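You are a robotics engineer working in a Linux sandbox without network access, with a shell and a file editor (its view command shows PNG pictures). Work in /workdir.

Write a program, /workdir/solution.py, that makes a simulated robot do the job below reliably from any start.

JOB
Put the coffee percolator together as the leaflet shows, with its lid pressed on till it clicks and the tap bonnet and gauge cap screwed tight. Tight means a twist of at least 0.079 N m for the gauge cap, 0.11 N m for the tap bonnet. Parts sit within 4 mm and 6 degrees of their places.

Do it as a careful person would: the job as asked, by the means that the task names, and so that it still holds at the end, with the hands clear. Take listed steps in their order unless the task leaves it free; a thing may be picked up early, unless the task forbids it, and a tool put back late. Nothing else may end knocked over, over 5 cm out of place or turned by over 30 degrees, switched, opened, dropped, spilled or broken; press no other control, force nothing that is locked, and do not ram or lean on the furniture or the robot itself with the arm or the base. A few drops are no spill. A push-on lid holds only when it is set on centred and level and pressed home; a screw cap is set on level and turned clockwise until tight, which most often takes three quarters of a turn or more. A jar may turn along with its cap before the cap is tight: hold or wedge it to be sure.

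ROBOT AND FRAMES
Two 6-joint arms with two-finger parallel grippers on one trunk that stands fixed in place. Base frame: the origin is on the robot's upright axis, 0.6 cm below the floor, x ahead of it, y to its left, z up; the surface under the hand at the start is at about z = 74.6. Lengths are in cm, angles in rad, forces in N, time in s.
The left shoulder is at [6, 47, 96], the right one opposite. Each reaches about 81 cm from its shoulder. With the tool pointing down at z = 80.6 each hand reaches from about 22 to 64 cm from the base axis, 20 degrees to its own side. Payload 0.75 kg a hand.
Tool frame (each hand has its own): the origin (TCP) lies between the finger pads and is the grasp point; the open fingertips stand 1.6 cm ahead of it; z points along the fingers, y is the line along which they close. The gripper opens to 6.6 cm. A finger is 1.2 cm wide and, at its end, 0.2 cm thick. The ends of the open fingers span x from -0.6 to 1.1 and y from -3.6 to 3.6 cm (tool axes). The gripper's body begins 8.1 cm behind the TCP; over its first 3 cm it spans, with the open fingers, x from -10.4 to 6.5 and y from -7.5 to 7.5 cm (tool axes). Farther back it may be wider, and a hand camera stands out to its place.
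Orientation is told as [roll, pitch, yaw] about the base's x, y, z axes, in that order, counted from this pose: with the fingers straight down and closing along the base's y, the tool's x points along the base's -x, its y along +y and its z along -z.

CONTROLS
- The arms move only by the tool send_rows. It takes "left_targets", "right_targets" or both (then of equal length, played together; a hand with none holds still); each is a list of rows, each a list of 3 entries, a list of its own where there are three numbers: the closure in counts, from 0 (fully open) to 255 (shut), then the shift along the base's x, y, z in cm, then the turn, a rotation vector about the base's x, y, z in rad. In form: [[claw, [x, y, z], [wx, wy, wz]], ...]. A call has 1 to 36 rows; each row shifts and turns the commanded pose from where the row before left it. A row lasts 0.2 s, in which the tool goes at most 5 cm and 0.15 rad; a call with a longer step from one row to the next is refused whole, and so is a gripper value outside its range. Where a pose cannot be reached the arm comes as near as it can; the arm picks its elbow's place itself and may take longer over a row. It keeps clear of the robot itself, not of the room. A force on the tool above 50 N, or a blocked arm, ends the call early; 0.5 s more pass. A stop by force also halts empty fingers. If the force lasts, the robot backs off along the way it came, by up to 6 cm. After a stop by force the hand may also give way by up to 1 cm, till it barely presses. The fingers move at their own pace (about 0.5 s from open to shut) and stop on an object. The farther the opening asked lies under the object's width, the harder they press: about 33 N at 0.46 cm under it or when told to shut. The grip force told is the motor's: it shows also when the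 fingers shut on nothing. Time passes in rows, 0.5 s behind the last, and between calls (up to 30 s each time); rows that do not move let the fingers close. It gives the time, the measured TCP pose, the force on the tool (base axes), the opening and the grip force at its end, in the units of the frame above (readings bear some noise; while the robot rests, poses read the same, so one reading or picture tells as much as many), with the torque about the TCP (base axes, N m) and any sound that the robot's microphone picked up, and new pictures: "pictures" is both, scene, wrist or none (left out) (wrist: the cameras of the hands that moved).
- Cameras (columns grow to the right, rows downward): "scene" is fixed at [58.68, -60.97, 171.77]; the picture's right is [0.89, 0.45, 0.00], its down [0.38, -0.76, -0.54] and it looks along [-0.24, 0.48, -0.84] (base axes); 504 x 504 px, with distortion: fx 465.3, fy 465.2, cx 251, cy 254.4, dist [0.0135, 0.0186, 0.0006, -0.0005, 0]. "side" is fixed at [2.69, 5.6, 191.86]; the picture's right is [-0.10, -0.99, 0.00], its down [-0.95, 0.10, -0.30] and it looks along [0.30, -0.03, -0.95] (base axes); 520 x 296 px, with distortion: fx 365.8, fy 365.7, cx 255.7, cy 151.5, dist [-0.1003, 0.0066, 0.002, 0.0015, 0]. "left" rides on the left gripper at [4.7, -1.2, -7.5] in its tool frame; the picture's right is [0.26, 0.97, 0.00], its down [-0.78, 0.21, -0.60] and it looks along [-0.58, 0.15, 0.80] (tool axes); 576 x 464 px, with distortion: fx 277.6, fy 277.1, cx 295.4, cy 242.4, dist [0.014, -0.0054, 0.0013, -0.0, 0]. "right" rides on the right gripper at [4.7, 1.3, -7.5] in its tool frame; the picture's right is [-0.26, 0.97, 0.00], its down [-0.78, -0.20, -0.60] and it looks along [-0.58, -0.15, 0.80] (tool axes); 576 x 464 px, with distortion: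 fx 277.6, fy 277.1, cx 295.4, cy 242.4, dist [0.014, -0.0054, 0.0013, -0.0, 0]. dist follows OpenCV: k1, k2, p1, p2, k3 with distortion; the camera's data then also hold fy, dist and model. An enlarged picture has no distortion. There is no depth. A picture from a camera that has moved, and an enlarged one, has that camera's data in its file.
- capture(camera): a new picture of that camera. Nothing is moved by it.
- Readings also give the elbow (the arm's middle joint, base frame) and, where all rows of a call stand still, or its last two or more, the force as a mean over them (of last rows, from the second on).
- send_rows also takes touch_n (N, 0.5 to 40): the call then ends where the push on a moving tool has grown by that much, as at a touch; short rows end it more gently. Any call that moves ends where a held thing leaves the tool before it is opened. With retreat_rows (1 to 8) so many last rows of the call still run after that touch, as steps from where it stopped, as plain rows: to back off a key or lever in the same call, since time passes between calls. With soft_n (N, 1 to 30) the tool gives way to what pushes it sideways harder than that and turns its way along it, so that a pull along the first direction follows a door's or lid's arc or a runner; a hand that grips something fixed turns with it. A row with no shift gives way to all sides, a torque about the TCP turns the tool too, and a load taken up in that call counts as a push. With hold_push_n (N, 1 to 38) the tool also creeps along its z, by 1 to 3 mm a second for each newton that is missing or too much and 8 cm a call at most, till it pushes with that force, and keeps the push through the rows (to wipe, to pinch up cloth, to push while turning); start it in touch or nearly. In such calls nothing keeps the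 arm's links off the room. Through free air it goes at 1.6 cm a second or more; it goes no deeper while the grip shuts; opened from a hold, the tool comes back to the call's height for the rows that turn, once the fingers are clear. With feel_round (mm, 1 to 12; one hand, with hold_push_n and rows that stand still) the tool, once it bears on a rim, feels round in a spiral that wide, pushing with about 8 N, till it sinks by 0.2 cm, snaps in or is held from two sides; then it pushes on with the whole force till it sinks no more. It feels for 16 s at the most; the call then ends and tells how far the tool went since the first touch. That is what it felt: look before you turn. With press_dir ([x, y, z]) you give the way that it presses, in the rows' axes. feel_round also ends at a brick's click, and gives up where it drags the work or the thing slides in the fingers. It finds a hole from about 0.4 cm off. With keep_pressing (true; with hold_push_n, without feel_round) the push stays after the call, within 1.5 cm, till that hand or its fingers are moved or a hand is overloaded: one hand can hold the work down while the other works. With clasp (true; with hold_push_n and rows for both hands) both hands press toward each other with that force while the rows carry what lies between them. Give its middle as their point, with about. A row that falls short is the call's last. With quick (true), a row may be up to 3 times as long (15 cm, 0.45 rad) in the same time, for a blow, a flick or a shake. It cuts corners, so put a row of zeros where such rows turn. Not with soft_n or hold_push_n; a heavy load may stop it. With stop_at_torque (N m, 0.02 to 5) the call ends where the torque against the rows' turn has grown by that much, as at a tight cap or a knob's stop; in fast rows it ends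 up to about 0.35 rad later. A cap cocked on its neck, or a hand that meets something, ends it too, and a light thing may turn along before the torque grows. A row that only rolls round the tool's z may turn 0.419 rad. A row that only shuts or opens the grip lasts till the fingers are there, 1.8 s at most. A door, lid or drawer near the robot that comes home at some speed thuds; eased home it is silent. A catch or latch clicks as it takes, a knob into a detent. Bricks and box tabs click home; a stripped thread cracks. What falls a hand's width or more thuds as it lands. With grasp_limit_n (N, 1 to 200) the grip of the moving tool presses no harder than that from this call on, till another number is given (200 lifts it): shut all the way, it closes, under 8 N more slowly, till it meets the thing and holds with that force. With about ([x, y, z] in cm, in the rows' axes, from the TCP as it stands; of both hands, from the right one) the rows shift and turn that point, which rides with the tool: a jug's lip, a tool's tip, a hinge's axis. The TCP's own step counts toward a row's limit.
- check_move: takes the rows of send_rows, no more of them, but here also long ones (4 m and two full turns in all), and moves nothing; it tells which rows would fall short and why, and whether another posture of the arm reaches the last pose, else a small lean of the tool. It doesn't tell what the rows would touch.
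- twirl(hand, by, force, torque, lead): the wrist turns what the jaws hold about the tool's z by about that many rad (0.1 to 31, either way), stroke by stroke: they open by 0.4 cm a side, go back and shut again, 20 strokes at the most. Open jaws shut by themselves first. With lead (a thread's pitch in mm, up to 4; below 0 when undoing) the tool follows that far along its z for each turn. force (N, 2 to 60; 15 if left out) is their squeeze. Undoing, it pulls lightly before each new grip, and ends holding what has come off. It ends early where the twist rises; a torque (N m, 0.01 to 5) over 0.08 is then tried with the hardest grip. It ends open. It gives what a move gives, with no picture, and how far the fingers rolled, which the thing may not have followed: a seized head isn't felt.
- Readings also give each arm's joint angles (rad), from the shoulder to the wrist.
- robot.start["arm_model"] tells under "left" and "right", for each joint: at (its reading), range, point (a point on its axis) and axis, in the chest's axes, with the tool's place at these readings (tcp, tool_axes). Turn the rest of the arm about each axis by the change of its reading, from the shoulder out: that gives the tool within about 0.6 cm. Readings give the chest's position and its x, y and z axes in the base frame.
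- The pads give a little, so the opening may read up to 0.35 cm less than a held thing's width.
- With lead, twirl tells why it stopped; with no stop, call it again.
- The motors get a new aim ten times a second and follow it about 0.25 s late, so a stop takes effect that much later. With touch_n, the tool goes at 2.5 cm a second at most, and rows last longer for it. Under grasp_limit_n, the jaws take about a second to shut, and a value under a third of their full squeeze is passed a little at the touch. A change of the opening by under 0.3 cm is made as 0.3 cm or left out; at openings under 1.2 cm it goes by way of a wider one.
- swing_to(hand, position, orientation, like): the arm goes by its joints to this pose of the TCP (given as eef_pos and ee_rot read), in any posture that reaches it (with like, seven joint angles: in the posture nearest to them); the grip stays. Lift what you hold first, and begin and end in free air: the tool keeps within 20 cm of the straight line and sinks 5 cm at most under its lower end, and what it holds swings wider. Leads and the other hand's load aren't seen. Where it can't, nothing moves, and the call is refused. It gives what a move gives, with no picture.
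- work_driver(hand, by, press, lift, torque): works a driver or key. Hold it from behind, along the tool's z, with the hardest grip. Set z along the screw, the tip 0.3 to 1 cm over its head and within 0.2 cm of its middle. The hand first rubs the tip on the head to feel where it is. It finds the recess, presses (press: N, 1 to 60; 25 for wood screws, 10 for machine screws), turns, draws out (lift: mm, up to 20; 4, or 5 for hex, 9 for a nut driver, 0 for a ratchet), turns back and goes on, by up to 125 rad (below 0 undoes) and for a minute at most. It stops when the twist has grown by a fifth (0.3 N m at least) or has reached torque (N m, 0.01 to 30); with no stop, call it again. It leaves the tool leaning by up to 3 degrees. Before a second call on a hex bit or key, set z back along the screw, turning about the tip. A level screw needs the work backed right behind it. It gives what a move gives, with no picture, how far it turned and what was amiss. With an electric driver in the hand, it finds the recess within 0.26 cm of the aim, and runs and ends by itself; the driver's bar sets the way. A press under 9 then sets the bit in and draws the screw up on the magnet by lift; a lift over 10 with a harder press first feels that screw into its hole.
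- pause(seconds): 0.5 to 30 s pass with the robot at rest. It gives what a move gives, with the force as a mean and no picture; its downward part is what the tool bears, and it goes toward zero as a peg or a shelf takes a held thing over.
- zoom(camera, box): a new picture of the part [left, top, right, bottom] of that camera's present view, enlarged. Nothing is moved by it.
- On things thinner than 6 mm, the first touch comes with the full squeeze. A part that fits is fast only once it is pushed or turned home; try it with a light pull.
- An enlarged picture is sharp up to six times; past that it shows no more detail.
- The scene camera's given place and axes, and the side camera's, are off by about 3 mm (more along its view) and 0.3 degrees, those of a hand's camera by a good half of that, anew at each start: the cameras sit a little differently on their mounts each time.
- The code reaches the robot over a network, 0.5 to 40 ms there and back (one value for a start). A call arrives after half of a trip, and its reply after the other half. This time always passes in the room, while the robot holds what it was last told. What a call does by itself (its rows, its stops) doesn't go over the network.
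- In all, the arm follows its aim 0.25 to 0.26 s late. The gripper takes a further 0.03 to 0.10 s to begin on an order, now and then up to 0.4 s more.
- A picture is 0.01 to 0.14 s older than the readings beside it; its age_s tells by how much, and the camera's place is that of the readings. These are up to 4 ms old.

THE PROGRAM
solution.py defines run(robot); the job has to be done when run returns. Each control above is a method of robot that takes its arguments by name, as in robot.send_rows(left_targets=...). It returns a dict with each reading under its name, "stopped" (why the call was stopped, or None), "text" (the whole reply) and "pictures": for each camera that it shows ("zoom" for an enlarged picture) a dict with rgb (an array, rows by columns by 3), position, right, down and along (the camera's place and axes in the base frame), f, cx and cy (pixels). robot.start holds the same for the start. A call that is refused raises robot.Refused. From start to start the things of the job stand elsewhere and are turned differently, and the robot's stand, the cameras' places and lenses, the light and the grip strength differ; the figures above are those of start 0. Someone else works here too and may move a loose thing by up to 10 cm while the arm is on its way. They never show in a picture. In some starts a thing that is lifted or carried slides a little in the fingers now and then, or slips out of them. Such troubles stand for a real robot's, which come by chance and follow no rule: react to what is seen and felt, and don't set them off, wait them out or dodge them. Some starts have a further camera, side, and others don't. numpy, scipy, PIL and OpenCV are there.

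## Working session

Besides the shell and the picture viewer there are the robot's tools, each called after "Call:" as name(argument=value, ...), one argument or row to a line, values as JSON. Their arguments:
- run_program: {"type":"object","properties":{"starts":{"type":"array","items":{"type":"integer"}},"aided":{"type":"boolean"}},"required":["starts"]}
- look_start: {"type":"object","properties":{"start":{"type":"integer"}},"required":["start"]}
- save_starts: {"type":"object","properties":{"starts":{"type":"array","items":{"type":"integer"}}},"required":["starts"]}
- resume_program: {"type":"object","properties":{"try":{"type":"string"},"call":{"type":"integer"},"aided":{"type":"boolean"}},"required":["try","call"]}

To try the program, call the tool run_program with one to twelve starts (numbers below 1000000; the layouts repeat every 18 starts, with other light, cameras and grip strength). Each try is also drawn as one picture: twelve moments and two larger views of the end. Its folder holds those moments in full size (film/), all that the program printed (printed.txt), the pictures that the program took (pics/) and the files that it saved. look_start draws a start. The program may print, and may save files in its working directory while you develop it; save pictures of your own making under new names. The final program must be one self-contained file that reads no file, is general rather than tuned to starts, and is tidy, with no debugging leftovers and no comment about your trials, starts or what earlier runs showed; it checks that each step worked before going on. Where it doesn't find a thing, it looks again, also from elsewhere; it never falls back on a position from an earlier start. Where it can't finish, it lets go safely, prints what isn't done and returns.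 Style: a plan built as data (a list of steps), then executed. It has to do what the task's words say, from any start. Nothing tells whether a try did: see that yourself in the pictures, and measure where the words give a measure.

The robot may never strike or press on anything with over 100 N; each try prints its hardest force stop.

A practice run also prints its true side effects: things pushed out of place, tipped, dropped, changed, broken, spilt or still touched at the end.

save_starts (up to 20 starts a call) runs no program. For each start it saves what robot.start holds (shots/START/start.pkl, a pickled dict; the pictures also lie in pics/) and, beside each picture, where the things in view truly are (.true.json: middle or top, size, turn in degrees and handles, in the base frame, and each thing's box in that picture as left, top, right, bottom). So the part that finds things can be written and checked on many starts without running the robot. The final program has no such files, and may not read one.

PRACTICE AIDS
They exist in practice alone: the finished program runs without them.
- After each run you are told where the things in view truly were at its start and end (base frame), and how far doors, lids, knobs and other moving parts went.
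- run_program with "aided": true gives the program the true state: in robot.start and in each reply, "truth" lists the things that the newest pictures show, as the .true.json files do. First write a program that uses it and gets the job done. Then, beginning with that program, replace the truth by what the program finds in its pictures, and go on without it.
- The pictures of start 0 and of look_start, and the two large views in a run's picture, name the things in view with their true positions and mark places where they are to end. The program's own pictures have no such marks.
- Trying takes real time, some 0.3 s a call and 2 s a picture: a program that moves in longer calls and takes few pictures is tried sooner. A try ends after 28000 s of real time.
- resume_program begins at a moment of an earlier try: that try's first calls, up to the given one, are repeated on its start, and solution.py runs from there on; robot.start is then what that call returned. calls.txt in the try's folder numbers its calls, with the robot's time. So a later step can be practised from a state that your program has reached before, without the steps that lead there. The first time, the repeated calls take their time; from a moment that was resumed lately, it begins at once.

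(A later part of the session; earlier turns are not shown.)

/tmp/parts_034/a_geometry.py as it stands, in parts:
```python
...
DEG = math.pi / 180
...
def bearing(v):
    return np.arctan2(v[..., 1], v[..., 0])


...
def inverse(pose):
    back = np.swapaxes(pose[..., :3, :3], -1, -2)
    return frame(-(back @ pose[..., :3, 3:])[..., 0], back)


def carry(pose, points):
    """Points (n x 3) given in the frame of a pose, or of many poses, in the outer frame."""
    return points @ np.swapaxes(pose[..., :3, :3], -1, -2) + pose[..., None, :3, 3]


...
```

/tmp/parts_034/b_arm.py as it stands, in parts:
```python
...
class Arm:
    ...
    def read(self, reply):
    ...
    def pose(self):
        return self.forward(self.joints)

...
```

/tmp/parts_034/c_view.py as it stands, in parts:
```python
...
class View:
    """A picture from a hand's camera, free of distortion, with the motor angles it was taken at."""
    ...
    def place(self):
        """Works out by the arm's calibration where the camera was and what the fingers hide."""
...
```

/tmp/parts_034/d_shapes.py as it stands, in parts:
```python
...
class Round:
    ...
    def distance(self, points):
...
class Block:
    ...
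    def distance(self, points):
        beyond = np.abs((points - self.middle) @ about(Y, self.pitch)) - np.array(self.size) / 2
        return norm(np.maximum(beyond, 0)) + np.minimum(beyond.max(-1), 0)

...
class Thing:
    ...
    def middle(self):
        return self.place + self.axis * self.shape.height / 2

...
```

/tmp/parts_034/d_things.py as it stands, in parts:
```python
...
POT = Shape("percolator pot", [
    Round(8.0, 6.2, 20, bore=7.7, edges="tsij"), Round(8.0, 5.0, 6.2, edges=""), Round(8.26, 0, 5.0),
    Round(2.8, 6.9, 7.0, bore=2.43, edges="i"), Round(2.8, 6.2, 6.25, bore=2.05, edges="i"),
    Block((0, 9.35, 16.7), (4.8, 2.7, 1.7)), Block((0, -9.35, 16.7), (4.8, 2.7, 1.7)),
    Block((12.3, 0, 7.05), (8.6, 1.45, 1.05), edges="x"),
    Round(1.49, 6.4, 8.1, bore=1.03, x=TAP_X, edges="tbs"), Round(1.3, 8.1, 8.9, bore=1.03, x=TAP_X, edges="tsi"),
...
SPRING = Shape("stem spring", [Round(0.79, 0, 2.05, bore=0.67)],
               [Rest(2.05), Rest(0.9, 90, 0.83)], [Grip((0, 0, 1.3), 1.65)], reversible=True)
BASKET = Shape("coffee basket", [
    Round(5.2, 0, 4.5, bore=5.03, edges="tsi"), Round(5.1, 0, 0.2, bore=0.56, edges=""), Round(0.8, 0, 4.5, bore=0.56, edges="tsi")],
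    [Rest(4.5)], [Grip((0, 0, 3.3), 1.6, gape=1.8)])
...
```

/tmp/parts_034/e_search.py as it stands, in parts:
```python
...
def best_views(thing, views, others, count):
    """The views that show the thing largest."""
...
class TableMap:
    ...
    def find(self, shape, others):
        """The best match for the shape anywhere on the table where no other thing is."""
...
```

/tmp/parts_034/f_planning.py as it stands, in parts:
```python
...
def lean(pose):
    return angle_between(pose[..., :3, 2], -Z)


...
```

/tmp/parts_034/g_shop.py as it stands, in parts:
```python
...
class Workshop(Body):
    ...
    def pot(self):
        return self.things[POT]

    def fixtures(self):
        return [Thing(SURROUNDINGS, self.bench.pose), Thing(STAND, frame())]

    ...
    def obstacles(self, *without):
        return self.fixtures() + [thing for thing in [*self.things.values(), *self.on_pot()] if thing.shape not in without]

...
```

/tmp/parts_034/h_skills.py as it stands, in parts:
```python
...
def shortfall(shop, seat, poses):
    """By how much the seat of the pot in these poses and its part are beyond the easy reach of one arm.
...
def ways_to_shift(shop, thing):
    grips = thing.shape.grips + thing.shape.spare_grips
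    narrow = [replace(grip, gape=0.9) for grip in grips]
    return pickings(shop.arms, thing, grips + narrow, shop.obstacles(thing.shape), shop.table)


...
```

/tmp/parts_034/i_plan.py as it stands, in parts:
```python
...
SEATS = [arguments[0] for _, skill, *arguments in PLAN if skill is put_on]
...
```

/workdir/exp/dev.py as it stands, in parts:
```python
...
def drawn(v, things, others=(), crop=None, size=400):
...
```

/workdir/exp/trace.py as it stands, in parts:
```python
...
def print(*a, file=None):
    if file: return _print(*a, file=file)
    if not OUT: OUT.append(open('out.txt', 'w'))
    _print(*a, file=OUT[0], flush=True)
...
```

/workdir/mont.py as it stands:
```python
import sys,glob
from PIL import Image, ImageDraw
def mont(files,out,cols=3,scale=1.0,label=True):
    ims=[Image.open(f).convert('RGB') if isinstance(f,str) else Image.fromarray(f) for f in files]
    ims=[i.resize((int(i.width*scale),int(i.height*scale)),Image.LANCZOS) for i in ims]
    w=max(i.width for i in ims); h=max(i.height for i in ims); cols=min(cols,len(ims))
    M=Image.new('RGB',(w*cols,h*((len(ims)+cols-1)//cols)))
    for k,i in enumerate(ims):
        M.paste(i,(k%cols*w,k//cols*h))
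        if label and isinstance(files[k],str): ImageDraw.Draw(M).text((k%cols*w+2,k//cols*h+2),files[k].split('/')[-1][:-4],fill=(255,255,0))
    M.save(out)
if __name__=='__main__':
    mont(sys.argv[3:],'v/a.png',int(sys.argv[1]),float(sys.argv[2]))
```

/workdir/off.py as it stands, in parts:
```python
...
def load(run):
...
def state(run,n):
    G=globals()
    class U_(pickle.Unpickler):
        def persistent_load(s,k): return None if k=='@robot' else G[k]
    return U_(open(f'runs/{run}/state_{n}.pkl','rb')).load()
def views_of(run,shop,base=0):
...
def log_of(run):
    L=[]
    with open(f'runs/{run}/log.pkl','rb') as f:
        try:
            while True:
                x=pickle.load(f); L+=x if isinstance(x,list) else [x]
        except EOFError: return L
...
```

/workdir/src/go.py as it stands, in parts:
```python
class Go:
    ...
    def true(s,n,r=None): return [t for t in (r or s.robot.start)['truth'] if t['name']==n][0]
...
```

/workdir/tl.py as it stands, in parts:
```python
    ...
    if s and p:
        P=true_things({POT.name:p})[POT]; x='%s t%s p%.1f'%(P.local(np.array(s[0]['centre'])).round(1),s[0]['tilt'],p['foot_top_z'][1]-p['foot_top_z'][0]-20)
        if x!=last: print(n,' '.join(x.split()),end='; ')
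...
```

```bash
cd /workdir; sed -n 60,90p off.py; cat > t11.py <<'EOF'
from off import *
shop,step,x=state('034_start13',142)
V=views_of('034_start13',shop); vs=[V[n] for n in V if 122<=n<=142]
L=log_of('034_start13'); vs=[]
for n in range(122,143):
    r=L[n][2]
    if 'left_eef_pos' in r:
        for a in shop.arms: a.read(r)
    vs+=[View(a,r['pictures'][a.side]) for a in shop.arms if a.side in r['pictures']]
t=shop.things[SPRING]; o=[shop.fixtures()[0]]
print(carry(inverse(shop.bench.pose),t.middle[None]))
B=best_views(t,vs,o,8)
cv2.imwrite('v/a.png',np.vstack([np.hstack([drawn(v,[t],o,crop=4,size=300) for v in B[:4]]),np.hstack([drawn(v,[t],o,crop=18,size=300) for v in B[:4]])])[...,::-1])
shop,step,x=state('034_start16',441); a=shop.arms[1]; w=a.pose[:3,3]-a.hand*a.pose[:3,2]
print('lean',lean(a.pose)/DEG,'wrist',w,'table',shop.table,shop.bench.place,[(o.shape.name,o.distance(w[None]).round(1)) for o in shop.obstacles()],a.joints)
EOF
python3 t11.py
```

```text
    with open(f'runs/{run}/log.pkl','rb') as f:
        try:
            while True:
                x=pickle.load(f); L+=x if isinstance(x,list) else [x]
        except EOFError: return L
def tour_views(L,shop,end):
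    views=[]; T={}
    for a in shop.arms: a.load=None
    for n in range(end-15,end+1):
        name,k,r=L[n]
        for t in r.get('truth') or []: T[t['name']]=t
        for a in shop.arms:
            if 'left_eef_pos' in r: a.read(r)
            if a.side in r['pictures'] and name=='send_rows': views.append(View(a,r['pictures'][a.side]))
    return views,T
[[27.45 55.11  0.86]]
lean 52.062486110077124 wrist [ 51.25 -39.41  91.12] table 73.33086739030085 [25.22 -0.35 73.33] [('surroundings', array([3.5])), ("robot's stand", array([6.])), ('percolator pot', array([6.])), ('tube holder', array([6.])), ('gauge tube', array([6.])), ('gauge cap', array([6.])), ('tap bonnet', array([6.])), ('pump stem', array([6.])), ('stem spring', array([6.])), ('coffee basket', array([6.])), ('water spreader', array([6.])), ('percolator lid', array([6.])), ('tap seal', array([6.]))] [ 0.17  0.78  1.6   0.81  1.35 -2.29]
```

View /workdir/v/a.png

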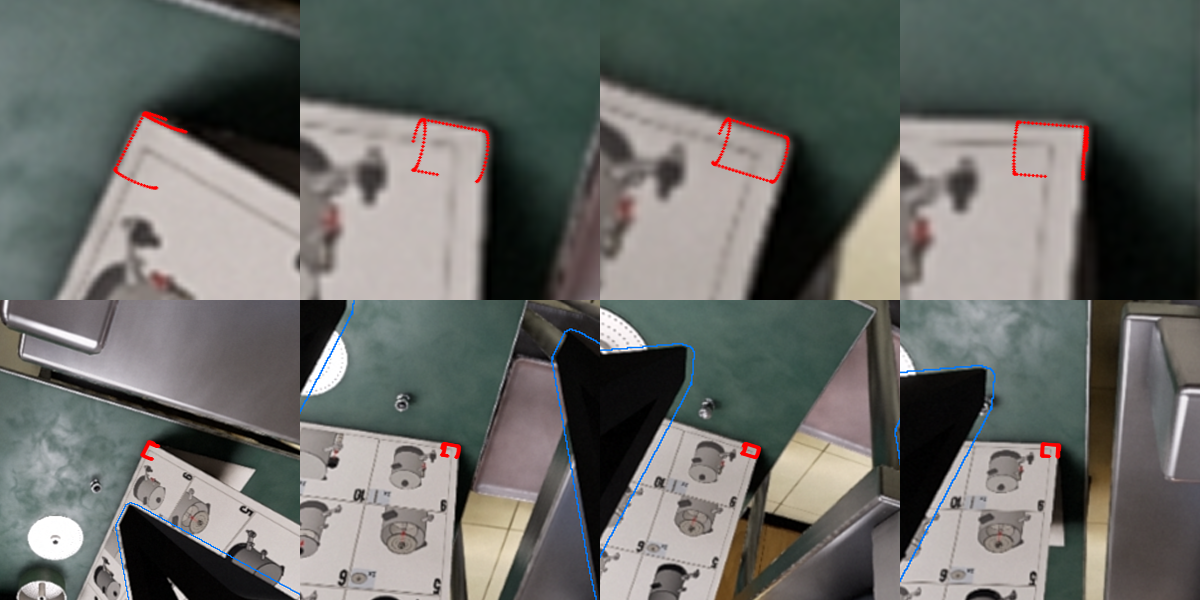

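```bash
cd /workdir; for f in $(grep -l "left the tool\|left the fingers" runs/0[123]*/out.txt); do grep -A14 "send_rows.*left the tool" $f | grep "left the tool\|SEAT" | grep -v Trouble | cut -c1-60 | tr '\n' ' '; echo " $f: $(grep -h "Trouble.*left the" $f | cut -c25-50 | tr '\n' ' ')"; done; cat parts/d_shapes.py | sed -n 95,208p
```

```text
   #179 send_rows heard: thud / stopped in row 16 (left hand TROUBLE stopped in row 16 (left hand): the held thing left t  runs/018_start0/out.txt: ped in row 16 (left hand): 
   #267 send_rows stopped in row 6 (right hand): the held th  runs/029_start0/out.txt: press the lid on till it c 
   #54 send_rows stopped in row 8 (left hand): the held thin    #567 send_rows stopped in row 10 (right hand): the held t   #595 SEAT gauge tube None None true (array([-1.53, 40.63,   runs/029_start3/out.txt: stand the pump stem in the slide the gauge tube into  
   #255 send_rows stopped in row 8 (right hand): the held th  runs/030_start5/out.txt: press the lid on till it c 
   #33 send_rows stopped in row 9 (right hand): the held thi  runs/030_start6/out.txt: stand the pump stem in the 
   #323 send_rows heard: thud / stopped in row 20 (left hand   #351 SEAT water spreader None None true (array([-19.81,  -    #423 send_rows stopped in row 5 (right hand): the held th   #451 SEAT percolator lid None None true (array([23.36, 10.  runs/030_start8/out.txt: lay the spreader on the ba press the lid on till it c 
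   #33 send_rows stopped in row 7 (right hand): the held thi  runs/030_start9/out.txt: stand the pump stem in the 
   #209 send_rows stopped in row 7 (left hand): the held thi    #252 send_rows stopped in row 12 (left hand): the held th   #280 SEAT water spreader None None true (array([-28.97, -2    #350 send_rows stopped in row 6 (left hand): the held thi   #378 SEAT water spreader None None true (array([-30.73, -2  runs/034_start12/out.txt: lay the spreader on the ba lay the spreader on the ba lay the spreader on the ba 
   #34 send_rows stopped in row 12 (right hand): the held th  runs/034_start19/out.txt: stand the pump stem in the 
   #262 send_rows stopped in row 6 (right hand): the held th   #291 SEAT percolator lid None None true (array([20.02, 10.  runs/034_start20/out.txt: press the lid on till it c 

    def outline(self, eye):
        half = about(Y, self.pitch).T * np.array(self.size)[:, None] / 2
        marks = [np.zeros((0, 2, 3))]
        for k in map("xyz".index, self.edges):
            for a, b in ((1, 1), (1, -1), (-1, 1), (-1, -1)):
                middle = self.middle + a * half[k - 1] + b * half[k - 2]
                marks.append(line_marks(middle - half[k], middle + half[k], mark_count(self.size[k])))
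        return np.concatenate(marks)

    def hides(self, eye, points, shrink):
        axes, half = about(Y, self.pitch), np.array(self.size) / 2 - shrink
        ends = (np.array([[-half], [half]]) - (eye - self.middle) @ axes) / ((points - eye) @ axes + 1e-9)
        return np.maximum(ends.min(0).max(-1), 0) < np.minimum(ends.max(0).min(-1), 1)


@dataclass(frozen=True)
class Rest:
    """A way to rest on the table: the height of the clearest outline, the tilt of the axis and the height of the origin.

    A thing is put down only in a steady way.
    """
    outline: float
    tilt: float = 0.0
    height: float = 0.0
    steady: bool = True


@dataclass(frozen=True)
class Grip:
    """Where the pads take hold, how wide the thing is there, and the hand's possible turns about z.

    The fingers open wider than the thing by the gape to take it, and by the berth to let it go.
    """
    place: tuple
    width: float
    turns: tuple = tuple(range(0, 360, 15))
    gape: float = 2.2
    berth: float = 1.0


@dataclass(eq=False)
class Shape:
    """What a thing is like, in its own frame: the origin under its middle, z along its axis.

    It looks the same after a turn by its period, or after any turn if that is zero.
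    Its spare grips serve only to move it about on the table.
    It is surely there where a close view bears out so large a share of its edges.
    """
    name: str
    solids: list
    rests: list = field(default_factory=list)
    grips: list = field(default_factory=list)
    spare_grips: list = field(default_factory=list)
    period: int = 0
    reversible: bool = False
    colour: str = ""
    sure: float = 0.27

    def __post_init__(self):
        self.points = np.concatenate([solid.points() for solid in self.solids])
        self.low, self.high = self.points.min(0), self.points.max(0)
        self.bounds = Block(tuple((self.low + self.high) / 2), tuple(self.high - self.low))
        self.radius, self.height = norm(self.points[:, :2]).max(), self.high[2]

    def distance(self, points):
        return np.min([solid.distance(points) for solid in self.solids], axis=0)


@dataclass(eq=False)
class Thing:
    shape: Shape
    pose: np.ndarray

    @property
    def place(self):
        return self.pose[:3, 3]

    @property
    def axis(self):
        return self.pose[:3, 2]

    @property
    def middle(self):
        return self.place + self.axis * self.shape.height / 2

    def local(self, points):
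        return (points - self.place) @ self.pose[:3, :3]

    def distance(self, points):
        local = self.local(points)
        near = ((local > self.shape.low - FAR) & (local < self.shape.high + FAR)).all(-1)
        distance = np.full(points.shape[:-1], FAR)
        if near.any():
            distance[near] = np.minimum(self.shape.distance(local[near]), FAR)
        return distance

    def hides(self, eye, points, shrink=0.02):
        eye, points = self.local(eye), self.local(points)
        hidden = self.shape.bounds.hides(eye, points, -0.2)
        if hidden.any():
            hidden[hidden] = np.any([solid.hides(eye, points[hidden], shrink) for solid in self.shape.solids], axis=0)
        return hidden

    def outline(self, eye):
        marks = np.concatenate([solid.outline(self.local(eye)) for solid in self.shape.solids]) @ self.pose[:3, :3].T
        return marks[:, 0] + self.place, marks[:, 1]


def distance_to(things, points):
    distance = np.full(points.shape[:-1], FAR)
    for thing in things:
        distance = np.minimum(distance, thing.distance(points))
    return distance
```

```bash
cd /workdir; ls shots | tr '\n' ' '; python3 - <<'EOF'
import glob,json,collections
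C=collections.defaultdict(collections.Counter)
for d in glob.glob('shots/*'):
    T={}
    for f in glob.glob(d+'/**/*.true.json',recursive=True):
        j=json.load(open(f)); j=j if isinstance(j,list) else j.get('things',j)
        for t in j: T[t['name']]=t
    for k,t in T.items(): C[k][t.get('tilt')]+=1
print()
for k,c in C.items(): print(k,dict(c))
EOF
python3 - <<'EOF'
from off import *
import re
for f in sorted(glob.glob('runs/029*/out.txt')+glob.glob('runs/03[04]*/out.txt')):
    ns=re.findall(r'#(\d+) send_rows.*\((\w+) hand\).*left the tool',open(f).read())
    if ns: L=log_of(f.split('/')[1])
    for n,side in ns:
        shop,step,x=state(f.split('/')[1],int(n)); nm=SEATS[step-1].part.name
        after=[t for k in range(int(n)+1,min(int(n)+25,len(L))) for t in L[k][2].get('truth') or [] if t['name']==nm]
        print(f[5:-8],nm,'-> tilt',after and after[-1]['tilt'])
EOF
```

```text
0 1 10 11 12 13 14 15 16 17 2 3 4 5 6 7 8 9 
percolator pot {0: 18}
pump stem {0: 18}
stem spring {0: 18}
coffee basket {0: 18}
water spreader {0: 18}
gauge tube {0: 18}
tap seal {0: 18}
percolator lid {0: 18}
gauge cap {0: 18}
tap bonnet {90: 18}
tube holder {0: 14}
leaflet {0: 16}
brass cross {0: 3}
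029_start0 percolator lid -> tilt 0
029_start3 pump stem -> tilt 0
029_start3 gauge tube -> tilt 90
030_start5 percolator lid -> tilt 0
030_start6 pump stem -> tilt 0
030_start8 water spreader -> tilt 0
030_start8 percolator lid -> tilt 0
030_start9 pump stem -> tilt 0
034_start12 water spreader -> tilt 0
034_start12 water spreader -> tilt 0
034_start12 water spreader -> tilt 0
034_start19 pump stem -> tilt 0
034_start20 percolator lid -> tilt 0
```

```bash
cd /workdir; ./o 034_start13 880 895 "FIND\|urge sink\|state" | cut -c1-150; ./o 034_start13 915 925 "FIND\|urge sink\|state" | cut -c1-150; ./o 034_start24 120 262 "FIND [^c]\|fit \|state s\|urge\|settle\|glide" | cut -c1-150; python3 mont.py 3 1 runs/034_start13/fit_894_cap.jpg
```

```text
 #881 glide let_go miss [0.12 -0.12 -0.12] turn [0.11 -1.38 -0.13] F [0.23 0.09 -1.34] 
 #884 fit <genexpr> gauge cap share 0.30 n 82 d [-0.07 0.12 0.03]
 #884 fit <genexpr> gauge cap share 0.30 n 82 d [-0.07 0.12 0.03]
 #885 settle tol 0.100 in 1: [-0.01 0.02 -0. ]
 #887 urge push F [3.18 2.25 2.79] [12.22 0.01 16.86] lag [0.02 -0.27 0. ]
 #888 urge <genexpr> F [1.67 2.09 2.4 ] [12.19 0.04 16.77] lag [0.05 -0.21 0.09]
 #889 urge <genexpr> F [-1.84 -1.53 -0.35] [12.49 -0.34 16.71] lag [0.37 0.01 0.15]
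 #891 glide let_go miss [0.21 -0.23 -0.12] turn [-0.47 -1.48 -0.17] F [0.29 0.13 -1.35] 
 #894 fit <genexpr> gauge cap share 0.15 n 82 d [0.02 0.24 0. ]
 #894 fit <genexpr> gauge cap share 0.15 n 82 d [0.02 0.24 0. ]
Trouble while trying to screw the gauge cap tight: the gauge cap doesn't show on its neck
 #921 fit check_pot pot share 0.44 n 1141 d [0.02 0.03 0. ] turn [0. 0. -0.11]
 #921 fit check_pot pot share 0.44 n 1141 d [0.02 0.03 0. ] turn [0. 0. -0.11]
 #921 fit <genexpr> gauge cap share 0.42 n 335 d [-0.05 -0.01 0.32] turn [-0.34 1.3 -0. ]
 #921 fit <genexpr> gauge cap share 0.42 n 335 d [-0.05 -0.01 -0.67] turn [-0.31 1.17 -0. ]
 #921 SEAT gauge cap [-0.05 -0.01 0.33] 1.2 true (array([11.95, 0.12, 16.95]), 0)
 #923 fit take_hold gauge cap share 0.36 n 81 d [0.02 0.03 -0. ]
 #924 settle tol 0.350 in 1: [0.04 0.06 -0.04]
 #925 fit take_hold gauge cap share 0.35 n 164 d [0.02 0.03 -0.01]
 #121 load at [0.32 -0.01 1.16] axis [0.6 -0.01 -0.8 ]
 #123 state lined up
 #132 SUNK stem spring to 18.41 aim 18.60 off [0.04 0.02]
 #138 SUNK stem spring to 15.88 aim 15.40 off [-0.01 0.05]
 #148 SEAT stem spring [0.05 0.05 0.04] 0.9 true (array([-0.09, 0.06, 10.57]), 0)
Done: slide the spring onto the stem.
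== #148 step 3 slide the basket onto the stem cpu 81 mem 348 14:08
 #156 hold right pot pitch 8 opening 2.97 q [0.52 0.6 1.51 0.12 0.95 2.32]
 #170 hold right pot pitch 8 opening 2.97 q [0.55 0.55 1.59 0.12 0.92 2.24]
 #183 hold right pot pitch 8 opening 2.97 q [0.46 0.56 1.57 0.14 0.96 1.93]
 #195 hold right pot pitch 8 opening 2.97 q [0.44 0.56 1.57 0.14 0.97 1.86]
 #207 hold right pot pitch 8 opening 2.97 q [0.43 0.55 1.58 0.15 0.97 1.83]
 #220 hold right pot pitch 8 opening 2.97 q [0.44 0.5 1.67 0.15 0.92 -1.27]
Trouble while trying to slide the basket onto the stem: no hand can take the coffee basket the way it lies
 #225 state trouble
 FIND coffee basket 0.32 at [51.95 10.75 76.59] tilt 0 off [0.35 -0.25 0.39]
 #254 hold right pot pitch 8 opening 2.97 q [0.4 0.76 1.19 0.14 1.21 -1.72]
```

View /workdir/v/a.png

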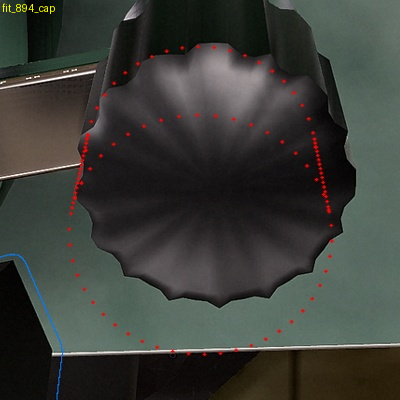

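```bash
cd /workdir; grep -n "def top" -A22 dry.py; cat > t11.py <<'EOF'
from off import *
for n in (148,225,246):
    shop,step,x=state('034_start24',n); b=shop.things[BASKET]
    print(n,'pot',shop.pot.place,bearing(shop.pot.pose[:3,0])/DEG,'bench',shop.bench.place,[(t.shape.name[-6:],t.place[:2].round().tolist()) for t in shop.things.values()])
    print([(w.arm.side,round(w.cost,1),round(lean(w.thing.pose@w.grasp)/DEG)) for w in ways_to_shift(shop,b)])
    print(shortfall(shop,SEATS[2],shop.pot.pose), b.place[2]-shop.table)
EOF
python3 t11.py; ./o 034_start24 250 310 "FIND [^c]\|fit \|state s\|urge\|settle\|glide" | cut -c1-150
```

```text
121:def top(shop,k=4.5):
122-    im=np.full((int(62*k),int(130*k),3),255,np.uint8)
123-    for t in [shop.bench]+shop.obstacles():
124-        c=(255,0,0) if t.shape in (SEAL,SPRING,CAP,BONNET,TUBE,STEM) else (0,0,0) if t.shape in ORDER_OF_SEARCH else (150,150,220)
125-        for p in outline_points(t): cv2.circle(im,(int((65-p[1])*k),int((75-p[0])*k)),1,c,-1)
126-    return im
127-if __name__=='__main__':
128-    a=[eval(x) for x in sys.argv[1:]]
129-    for n in range(a[0],a[1]+1): dry(n,*a[2:])
148 pot [52.87 -3.49 74.19] -105.95074573788908 bench [ 34.42 -11.42  74.12] [('or pot', [53.0, -3.0]), ('or lid', [52.0, -34.0]), ('basket', [52.0, 10.0]), ('reader', [48.0, 26.0]), ('holder', [58.0, -55.0]), ('e tube', [57.0, -55.0]), ('p seal', [39.0, -22.0]), ('bonnet', [40.0, -32.0]), ('ge cap', [44.0, -52.0])]
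[('left', np.float64(2.3), 23), ('left', np.float64(2.4), 30), ('left', np.float64(2.4), 15), ('left', np.float64(2.5), 38), ('left', np.float64(2.5), 38), ('left', np.float64(2.6), 30), ('left', np.float64(2.6), 45), ('left', np.float64(2.7), 23), ('left', np.float64(2.7), 8), ('left', np.float64(2.8), 52), ('left', np.float64(4.0), 23), ('left', np.float64(4.1), 30), ('left', np.float64(4.1), 15), ('left', np.float64(4.2), 38), ('left', np.float64(4.2), 38), ('left', np.float64(4.2), 30), ('left', np.float64(4.3), 45), ('left', np.float64(4.3), 23), ('left', np.float64(4.4), 45), ('left', np.float64(4.4), 8), ('left', np.float64(4.4), 52), ('left', np.float64(4.6), 52), ('left', np.float64(4.6), 60), ('left', np.float64(4.9), 68)]
10.893787346950518 0.12796384505008973
225 pot [45.16 -9.16 74.19] -61.78852163512878 bench [ 34.42 -11.42  74.12] [('or pot', [45.0, -9.0]), ('or lid', [52.0, -34.0]), ('basket', [52.0, 10.0]), ('reader', [48.0, 26.0]), ('holder', [58.0, -55.0]), ('e tube', [57.0, -55.0]), ('p seal', [39.0, -22.0]), ('bonnet', [40.0, -32.0]), ('ge cap', [44.0, -52.0])]
[('left', np.float64(2.2), 23), ('left', np.float64(2.2), 15), ('left', np.float64(2.3), 23), ('left', np.float64(2.3), 15), ('left', np.float64(2.3), 30), ('left', np.float64(2.4), 30), ('left', np.float64(2.4), 8), ('left', np.float64(2.4), 8), ('left', np.float64(2.5), 38), ('left', np.float64(2.5), 38), ('left', np.float64(2.6), 45), ('left', np.float64(2.8), 52), ('left', np.float64(3.8), 23), ('left', np.float64(3.9), 15), ('left', np.float64(4.0), 23), ('left', np.float64(4.0), 15), ('left', np.float64(4.0), 30), ('left', np.float64(4.0), 30), ('left', np.float64(4.1), 8), ('left', np.float64(4.1), 8), ('left', np.float64(4.2), 38), ('left', np.float64(4.2), 38), ('left', np.float64(4.3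), 45), ('left', np.float64(4.3), 45), ('left', np.float64(4.4), 52), ('left', np.float64(4.4), 52), ('left', np.float64(4.5), 60), ('left', np.float64(4.7), 68)]
10.467019074970878 0.12796384505008973
 #254 hold right pot pitch 8 opening 2.97 q [0.4 0.76 1.19 0.14 1.21 -1.72]
 #276 hold left coffee basket pitch 30 opening 1.54 q [-0.55 0.8 1.39 -0.57 0.64 -2.01]
 #278 load at [0.22 -0.01 1.25] axis [0.49 -0.01 -0.87]
 #287 load at [0.22 -0.01 1.25] axis [0.49 -0. -0.87]
 #287 state lined up
 #299 SUNK coffee basket to 18.56 aim 18.60 off [-0.01 0.06]
 #305 SUNK coffee basket to 16.08 aim 12.60 off [0. 0.18]Traceback (most recent call last):
  File "/workdir/t11.py", line 3, in <module>
    shop,step,x=state('034_start24',n); b=shop.things[BASKET]
                ~~~~~^^^^^^^^^^^^^^^^^
  File "/workdir/off.py", line 47, in state
    return U_(open(f'runs/{run}/state_{n}.pkl','rb')).load()
              ~~~~^^^^^^^^^^^^^^^^^^^^^^^^^^^^^^^^^^
FileNotFoundError: [Errno 2] No such file or directory: 'runs/034_start24/state_246.pkl'
```

```bash
cd /workdir; cat ed.py; sed -n 1,120p dry.py
```

```text
def sub(p,*pairs):
    p='/workdir/'+(p if '/' in p else 'parts/'+p); s=open(p).read()
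    for a,b in zip(pairs[::2],pairs[1::2]):
        assert s.count(a)==1,(s.count(a),a); s=s.replace(a,b)
    open(p,'w').write(s)
def func(p,name,new):
    """replace a top-level def/class or a method"""
    import re
    p='/workdir/'+(p if '/' in p else 'parts/'+p); s=open(p).read()
    m=re.search(r'^( *)(def|class) %s\b'%name,s,re.M); assert m,name
    e=re.compile(r'\n+(?= {0,%d}[^ \n])'%len(m.group(1))).search(s,m.end()); end=e.start() if e else len(s.rstrip('\n'))
    new=new.strip('\n')
    open(p,'w').write(s[:m.start()]+new+s[end:] if new else s[:m.start()]+(s[e.end():] if e else ''))
"""dry.py first last [seed] [p_drop] : the program on ideal kinematics"""
from off import *
import json,traceback,builtins
def layout(n):
    T={}
    for f in glob.glob(f'shots/{n}/pics/*.true.json'):
        d=json.load(open(f))
        for t in (d['things'] if isinstance(d,dict) else d): T.setdefault(t['name']+('' if t['name']!='leaflet' else 'LR'[t['centre'][1]<0]),t)
    return T

import off
G=off.__dict__
class Refused(Exception): pass
class World: pass
Wd=World()
class Robot:
    Refused=Refused
    def __init__(s,n): s.start=pickle.load(open(f'shots/{n}/start.pkl','rb'))
def true_of(shape):
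    if shape is LIDDED_POT: shape=POT
    if shape in Wd.on: return Thing(shape,true_of(POT).pose@Wd.on[shape])
    if Wd.held and Wd.held[1] is shape: return Thing(shape,Wd.held[0].pose@Wd.held[2])
    return Wd.things[shape]
def scatter(shop,shape,at,sd,keep=False):
    for k in range(999):
        rests=[r for r in shape.rests if r.steady and not (shape is STEM and not r.tilt)]
        spot=np.r_[at[:2]+Wd.rng.normal(size=2)*(sd+k*.02),shop.table]
        t=resting(shape,rests[Wd.rng.integers(len(rests))],spot,Wd.rng.uniform(0,7)); t.pose=t.pose@frame(axes=about(Z,Wd.rng.uniform(0,7)))
        if keep: t=Thing(shape,shifted(Wd.things[shape].pose,(spot-at)*[1,1,0]))
        oth=shop.fixtures()+[o for s,o in Wd.things.items() if s is not shape]
        loc=carry(inverse(shop.bench.pose),spot[None])[0]
        if loc[0]>2 and abs(loc[1])<58 and (loc[0]<27 or abs(loc[1])<16) and distance_to(oth,outline_points(t)).min()>.05 and min(norm((o.place-spot)[:2])-min(o.shape.radius,8) for o in oth[2:])>0 and min(t.distance(outline_points(o)).min() for o in oth[2:])>0.05: break
    Wd.things[shape]=t
class Dry(Workshop):
    def send(s,changes,rest,**o):
        Wd.calls+=1; Wd.time+=.5+.2*(rest+len(next(iter(changes.values())))); who=[f.name for f in traceback.extract_stack()]
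        for arm,ch in changes.items():
            qs=arm.motors+np.array(ch)
            if s.bench is not None:
                hs=Wd.held[1] if Wd.held and Wd.held[0] is arm else None
                if hs and OPEN*(1-arm.claw/255)>arm.opening+.3:
                    t=true_of(hs); Wd.held=None; seat=SEAT.get(hs)
                    if seat and norm((t.place-carry(true_of(POT).pose,seat.x*X[None])[0])[:2])<.6 and t.place[2]>s.table+4: Wd.on[hs]=frame((seat.x,0,seat.home))
                    else: t.pose[2,3]+=s.table-outline_points(t)[:,2].min(); Wd.things[hs]=t
                    hs=None
                if not hs:
                    arm.opening=OPEN*(1-arm.claw/255)
                    if arm.claw==255:
                        pad=carry(arm.pose,PAD[None])[0]
                        d,sh,g=min(((norm(carry(true_of(sh).pose,np.array([p]))[0]-pad),sh,g) for sh in ORDER_OF_SEARCH for g in sh.grips+sh.spare_grips for p in [g.place,sh.height*Z-g.place][:1+sh.reversible]),key=lambda x:x[0])
                        if d<1: Wd.held=(arm,sh,inverse(arm.pose)@true_of(sh).pose); Wd.things.pop(sh,0); Wd.on.pop(sh,0); arm.opening=g.width-.15; hs=sh
                if hs not in (None,POT) and 'go' in who and len(qs)>4 and Wd.rng.random()<Wd.p and Wd.drops<3:
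                    k=Wd.rng.integers(len(qs)); qs=qs[:k+1]; drop=True
                else: drop=False
                qq=np.concatenate([np.linspace(a,b,4)[1:] for a,b in zip(np.r_[arm.motors[None],qs],qs)])
                for t in s.fixtures()+[true_of(sh) for sh in ORDER_OF_SEARCH if sh is not hs]:
                    c=clearance(arm,qq,s.riding_points(arm) if 'go' in who else hand_points(arm,arm.opening),[t]).min()
                    if c<(.3 if 'tour' in who else -.16): Wd.hits.setdefault((t.shape.name,arm.side,'/'.join(w for w in who[4:-1] if w not in ('play','swing','glide','put_on','travel','urge'))),round(c,2))
                arm.motors=arm.command=qs[-1]; arm.slack=np.zeros(6); arm.twist=1; arm.squeeze=30*bool(hs)
                if drop:
                    at=true_of(hs).middle; Wd.held=None; scatter(s,hs,at,4); arm.opening=0; Wd.drops+=1; raise Trouble('DROP %s'%true_of(hs).middle[:2].round())
        if 'press_home' in who: s.has_clicked=True
        stopped=None
        if 'stop_at_torque' in o: Wd.rolls+=1; stopped=Wd.rolls%7==0
        return dict(stopped=stopped,text='')
    def go(s,arm,pose):
        try: super().go(arm,pose)
        except Trouble as e:
            if 'DROP' not in str(e) and not Wd.nw:
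                Wd.nw=1; pts=s.riding_points(arm)
                for q in (arm.joints,arm.solve(pose)): builtins.print('     NOWAY',[f.name for f in traceback.extract_stack()][-4:-1],arm.forward(q)[:3,3],q,min((round(float(clearance(arm,q,pts,[t])),2),t.shape.name) for t in s.obstacles()),arm.load and arm.load.shape.name)
                pickle.dump((arm.side,arm.joints,arm.solve(pose),pts,[(t.shape.name,t.pose) for t in s.obstacles()],s.table),open('v/noway_%d.pkl'%Wd.n,'wb'))
            raise
    def look(s,arm,points=None,margin=0):
        Wd.calls+=1; Wd.pics+=1; c=arm.pose@arm.mount
        return View(arm,dict(rgb=np.zeros((464,576,3),np.uint8),position=c[:3,3],right=c[:3,0],down=c[:3,1],along=c[:3,2],**arm.lens))
    def survey(s):
        s.bench=Wd.bench
        class V(dict):
            def __missing__(s,k): return s
        sw=s.swing; s.swing=lambda *a,**k:(sw(*a,**k),V())[1]; G['View'],v=(lambda *a:0),View
        try: s.tour()
        finally: G['View']=v; del s.swing
        s.things={sh:Thing(sh,t.pose.copy()) for sh,t in Wd.things.items() if sh not in s.fitted}
def dry_fit(thing,views,leeway,others=()):
    t=true_of(thing.shape); n=sum(x.weights.sum() for x in sightings(thing,views,others,thing.place,np.zeros((1,6))))
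    if norm(t.middle-thing.middle)>1.2: return Fit(thing)
    return Fit(Thing(thing.shape,shifted(thing.pose,(t.middle-thing.middle)*[1,1,leeway.shifts[2]>.05])),2*thing.shape.sure*n/max(n,25*len(views)),n)
G['fit']=dry_fit; G['has_its_colour']=lambda *a:True; G['best_spin']=lambda t,*a:t; G['DEAD_BAND']=np.zeros(6)
_pu=pick_up
def pu(shop,plan): Wd.costs.append('%s%s%.0f'%(plan.thing.shape.name.split()[-1][:4],plan.arm.side[0].upper(),plan.cost)); _pu(shop,plan)
G['pick_up']=pu
SEAT={p[2].part:p[2] for p in PLAN if len(p)>2}
def dry(n,seed=0,p=0,sd=0):
    T=layout(n); W=true_things(T); z=W[POT].place[2]
    if HOLDER not in W: W[HOLDER]=Thing(HOLDER,frame([*W[TUBE].place[:2],z]))
    k=[k for k in T if 'leaf' in k]
    if k: sg=1 if k[0][-1]=='L' else -1; B=frame([*T[k[0]]['centre'][:2],z],about(Z,(T[k[0]]['yaw']+90*sg)*DEG))@frame((-37,-37*sg,0))
    else: B=frame(W[POT].place-31*X)
    Wd.__dict__.update(things=W,on={},held=None,bench=Thing(BENCH,B),calls=0,costs=[],nw=0,n=n,pics=0,time=0,hits={},rolls=0,p=p,drops=0,rng=np.random.default_rng(seed*100+n))
    W[BONNET].pose=W[BONNET].pose@frame(axes=about(Z,Wd.rng.uniform(0,7)))
    shop=Dry(Robot(n)); t0=time.time(); out=[]
    if sd:
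        shop.bench=Wd.bench
        for sh in SEAT:
            if sh is not TUBE and Wd.rng.random()<.3: scatter(shop,sh,W[sh].middle,sd,True)
        shop.bench=None
    G['print']=lambda m:out.append(m); G['Workshop']=lambda r:shop
    PLAN[0]=(PLAN[0][0],Dry.survey)
    run(None)
    print(n,seed,'FAIL' if out[-1].startswith('Not') else 'ok','cpu %.0f'%(time.time()-t0),'pot',true_of(POT).place[:2].round(),round(bearing(true_of(POT).pose[:3,0])/DEG),'tap in %.0f'%carry(inverse(B)@true_of(POT).pose,TAP_X*X[None])[0,0],'drops',Wd.drops,'picks',len(Wd.costs),*[c for c in Wd.costs if c[-2].isdigit() or c[-1] in '789'],flush=True)
    for m in dict.fromkeys(out):
        if m.startswith('Trouble') and ('DROP' not in m or out[-1].startswith('Not')): print('    ',m[24:])
    for k,v in Wd.hits.items(): print('     HIT',*k,v)
    if out[-1].startswith('Not'):
        pickle.dump((Wd.bench.pose,{s.name:t.pose for s,t in Wd.things.items()},{s.name:p for s,p in Wd.on.items()}),open(f'v/fail_{n}_{seed}.pkl','wb'))
    return shop
BY={s.name:s for s in ORDER_OF_SEARCH}
def failed(n,seed=0):
    B,T,O=pickle.load(open(f'v/fail_{n}_{seed}.pkl','rb')); s=Dry(Robot(n)); s.bench=Thing(BENCH,B); s.things={BY[k]:Thing(BY[k],p) for k,p in T.items()}; s.fitted={BY[k]:p for k,p in O.items()}; return s
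```

```bash
cd /workdir; cat > t11.py <<'EOF'
from off import *
import re
for s in (12,13,14,15,16,19,24,25):
    txt=open(f'runs/034_start{s}/out.txt').read(); L=log_of(f'034_start{s}')
    part=txt[txt.find('SUNK tap seal to 8') if 'SUNK tap seal to 8' in txt else txt.find('SUNK tap seal to 7'):]; part=part[:part.find('let_go')]
    o=[]
    for n,F,P in re.findall(r'#(\d+) urge stir F \[(.*?)\].*?in pot \[(.*?)\]',part):
        T={t['name']:t for t in L[int(n)][2]['truth']}; p=T[POT.name]; 
        o.append('%.0fN %.2f p%.1f'%(float(F.split()[2]),float(P.split()[2]),p['foot_top_z'][1]-p['foot_top_z'][0]-20))
    print(s,' | '.join(o))
EOF
python3 t11.py
```

```text
12 6N 7.92 p0.0 | 5N 7.82 p0.0 | 9N 7.67 p0.0 | 7N 7.63 p0.0 | 10N 7.60 p0.0 | 10N 7.60 p0.0 | 8N 7.62 p0.0 | 7N 7.62 p0.0
13 5N 7.68 p0.0 | 5N 7.66 p0.0 | 8N 7.64 p0.0 | 10N 7.64 p0.1 | 7N 7.65 p0.0 | 8N 7.65 p0.0 | 6N 7.66 p0.0 | 10N 7.64 p0.1
14 6N 8.09 p0.0 | 9N 8.00 p0.0 | 8N 7.94 p0.0 | 6N 7.89 p0.0 | 9N 7.77 p0.0 | 7N 7.75 p0.0 | 8N 7.70 p0.0 | 9N 7.62 p0.1
15 9N 8.22 p0.1 | 8N 8.13 p0.1 | 10N 8.04 p0.1 | 11N 8.00 p0.1 | 10N 7.91 p0.1 | 11N 7.68 p0.5 | 10N 7.65 p0.4 | 10N 7.64 p0.5
16 6N 8.16 p0.2 | 8N 8.02 p0.3 | 6N 7.87 p0.6 | 10N 7.76 p0.9 | 10N 7.74 p0.9 | 10N 7.72 p1.0 | 8N 7.72 p0.9 | 10N 7.69 p1.0
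19 4N 7.69 p0.0 | 2N 7.61 p0.0 | 7N 7.59 p0.0 | 7N 7.59 p0.0 | 2N 7.60 p0.0 | 2N 7.60 p0.0 | 6N 7.59 p0.0 | 3N 7.60 p0.0
24 9N 8.21 p0.0 | 10N 8.10 p0.0 | 10N 7.98 p0.2 | 11N 7.82 p0.2 | 10N 7.65 p0.5 | 11N 7.55 p0.5 | 10N 7.52 p0.5 | 8N 7.52 p0.2
25 8N 8.13 p0.1 | 10N 8.03 p0.1 | 10N 7.91 p0.2 | 11N 7.87 p0.1 | 9N 7.86 p0.1 | 13N 7.85 p0.1 | 14N 7.81 p0.2 | 15N 7.83 p0.1
```

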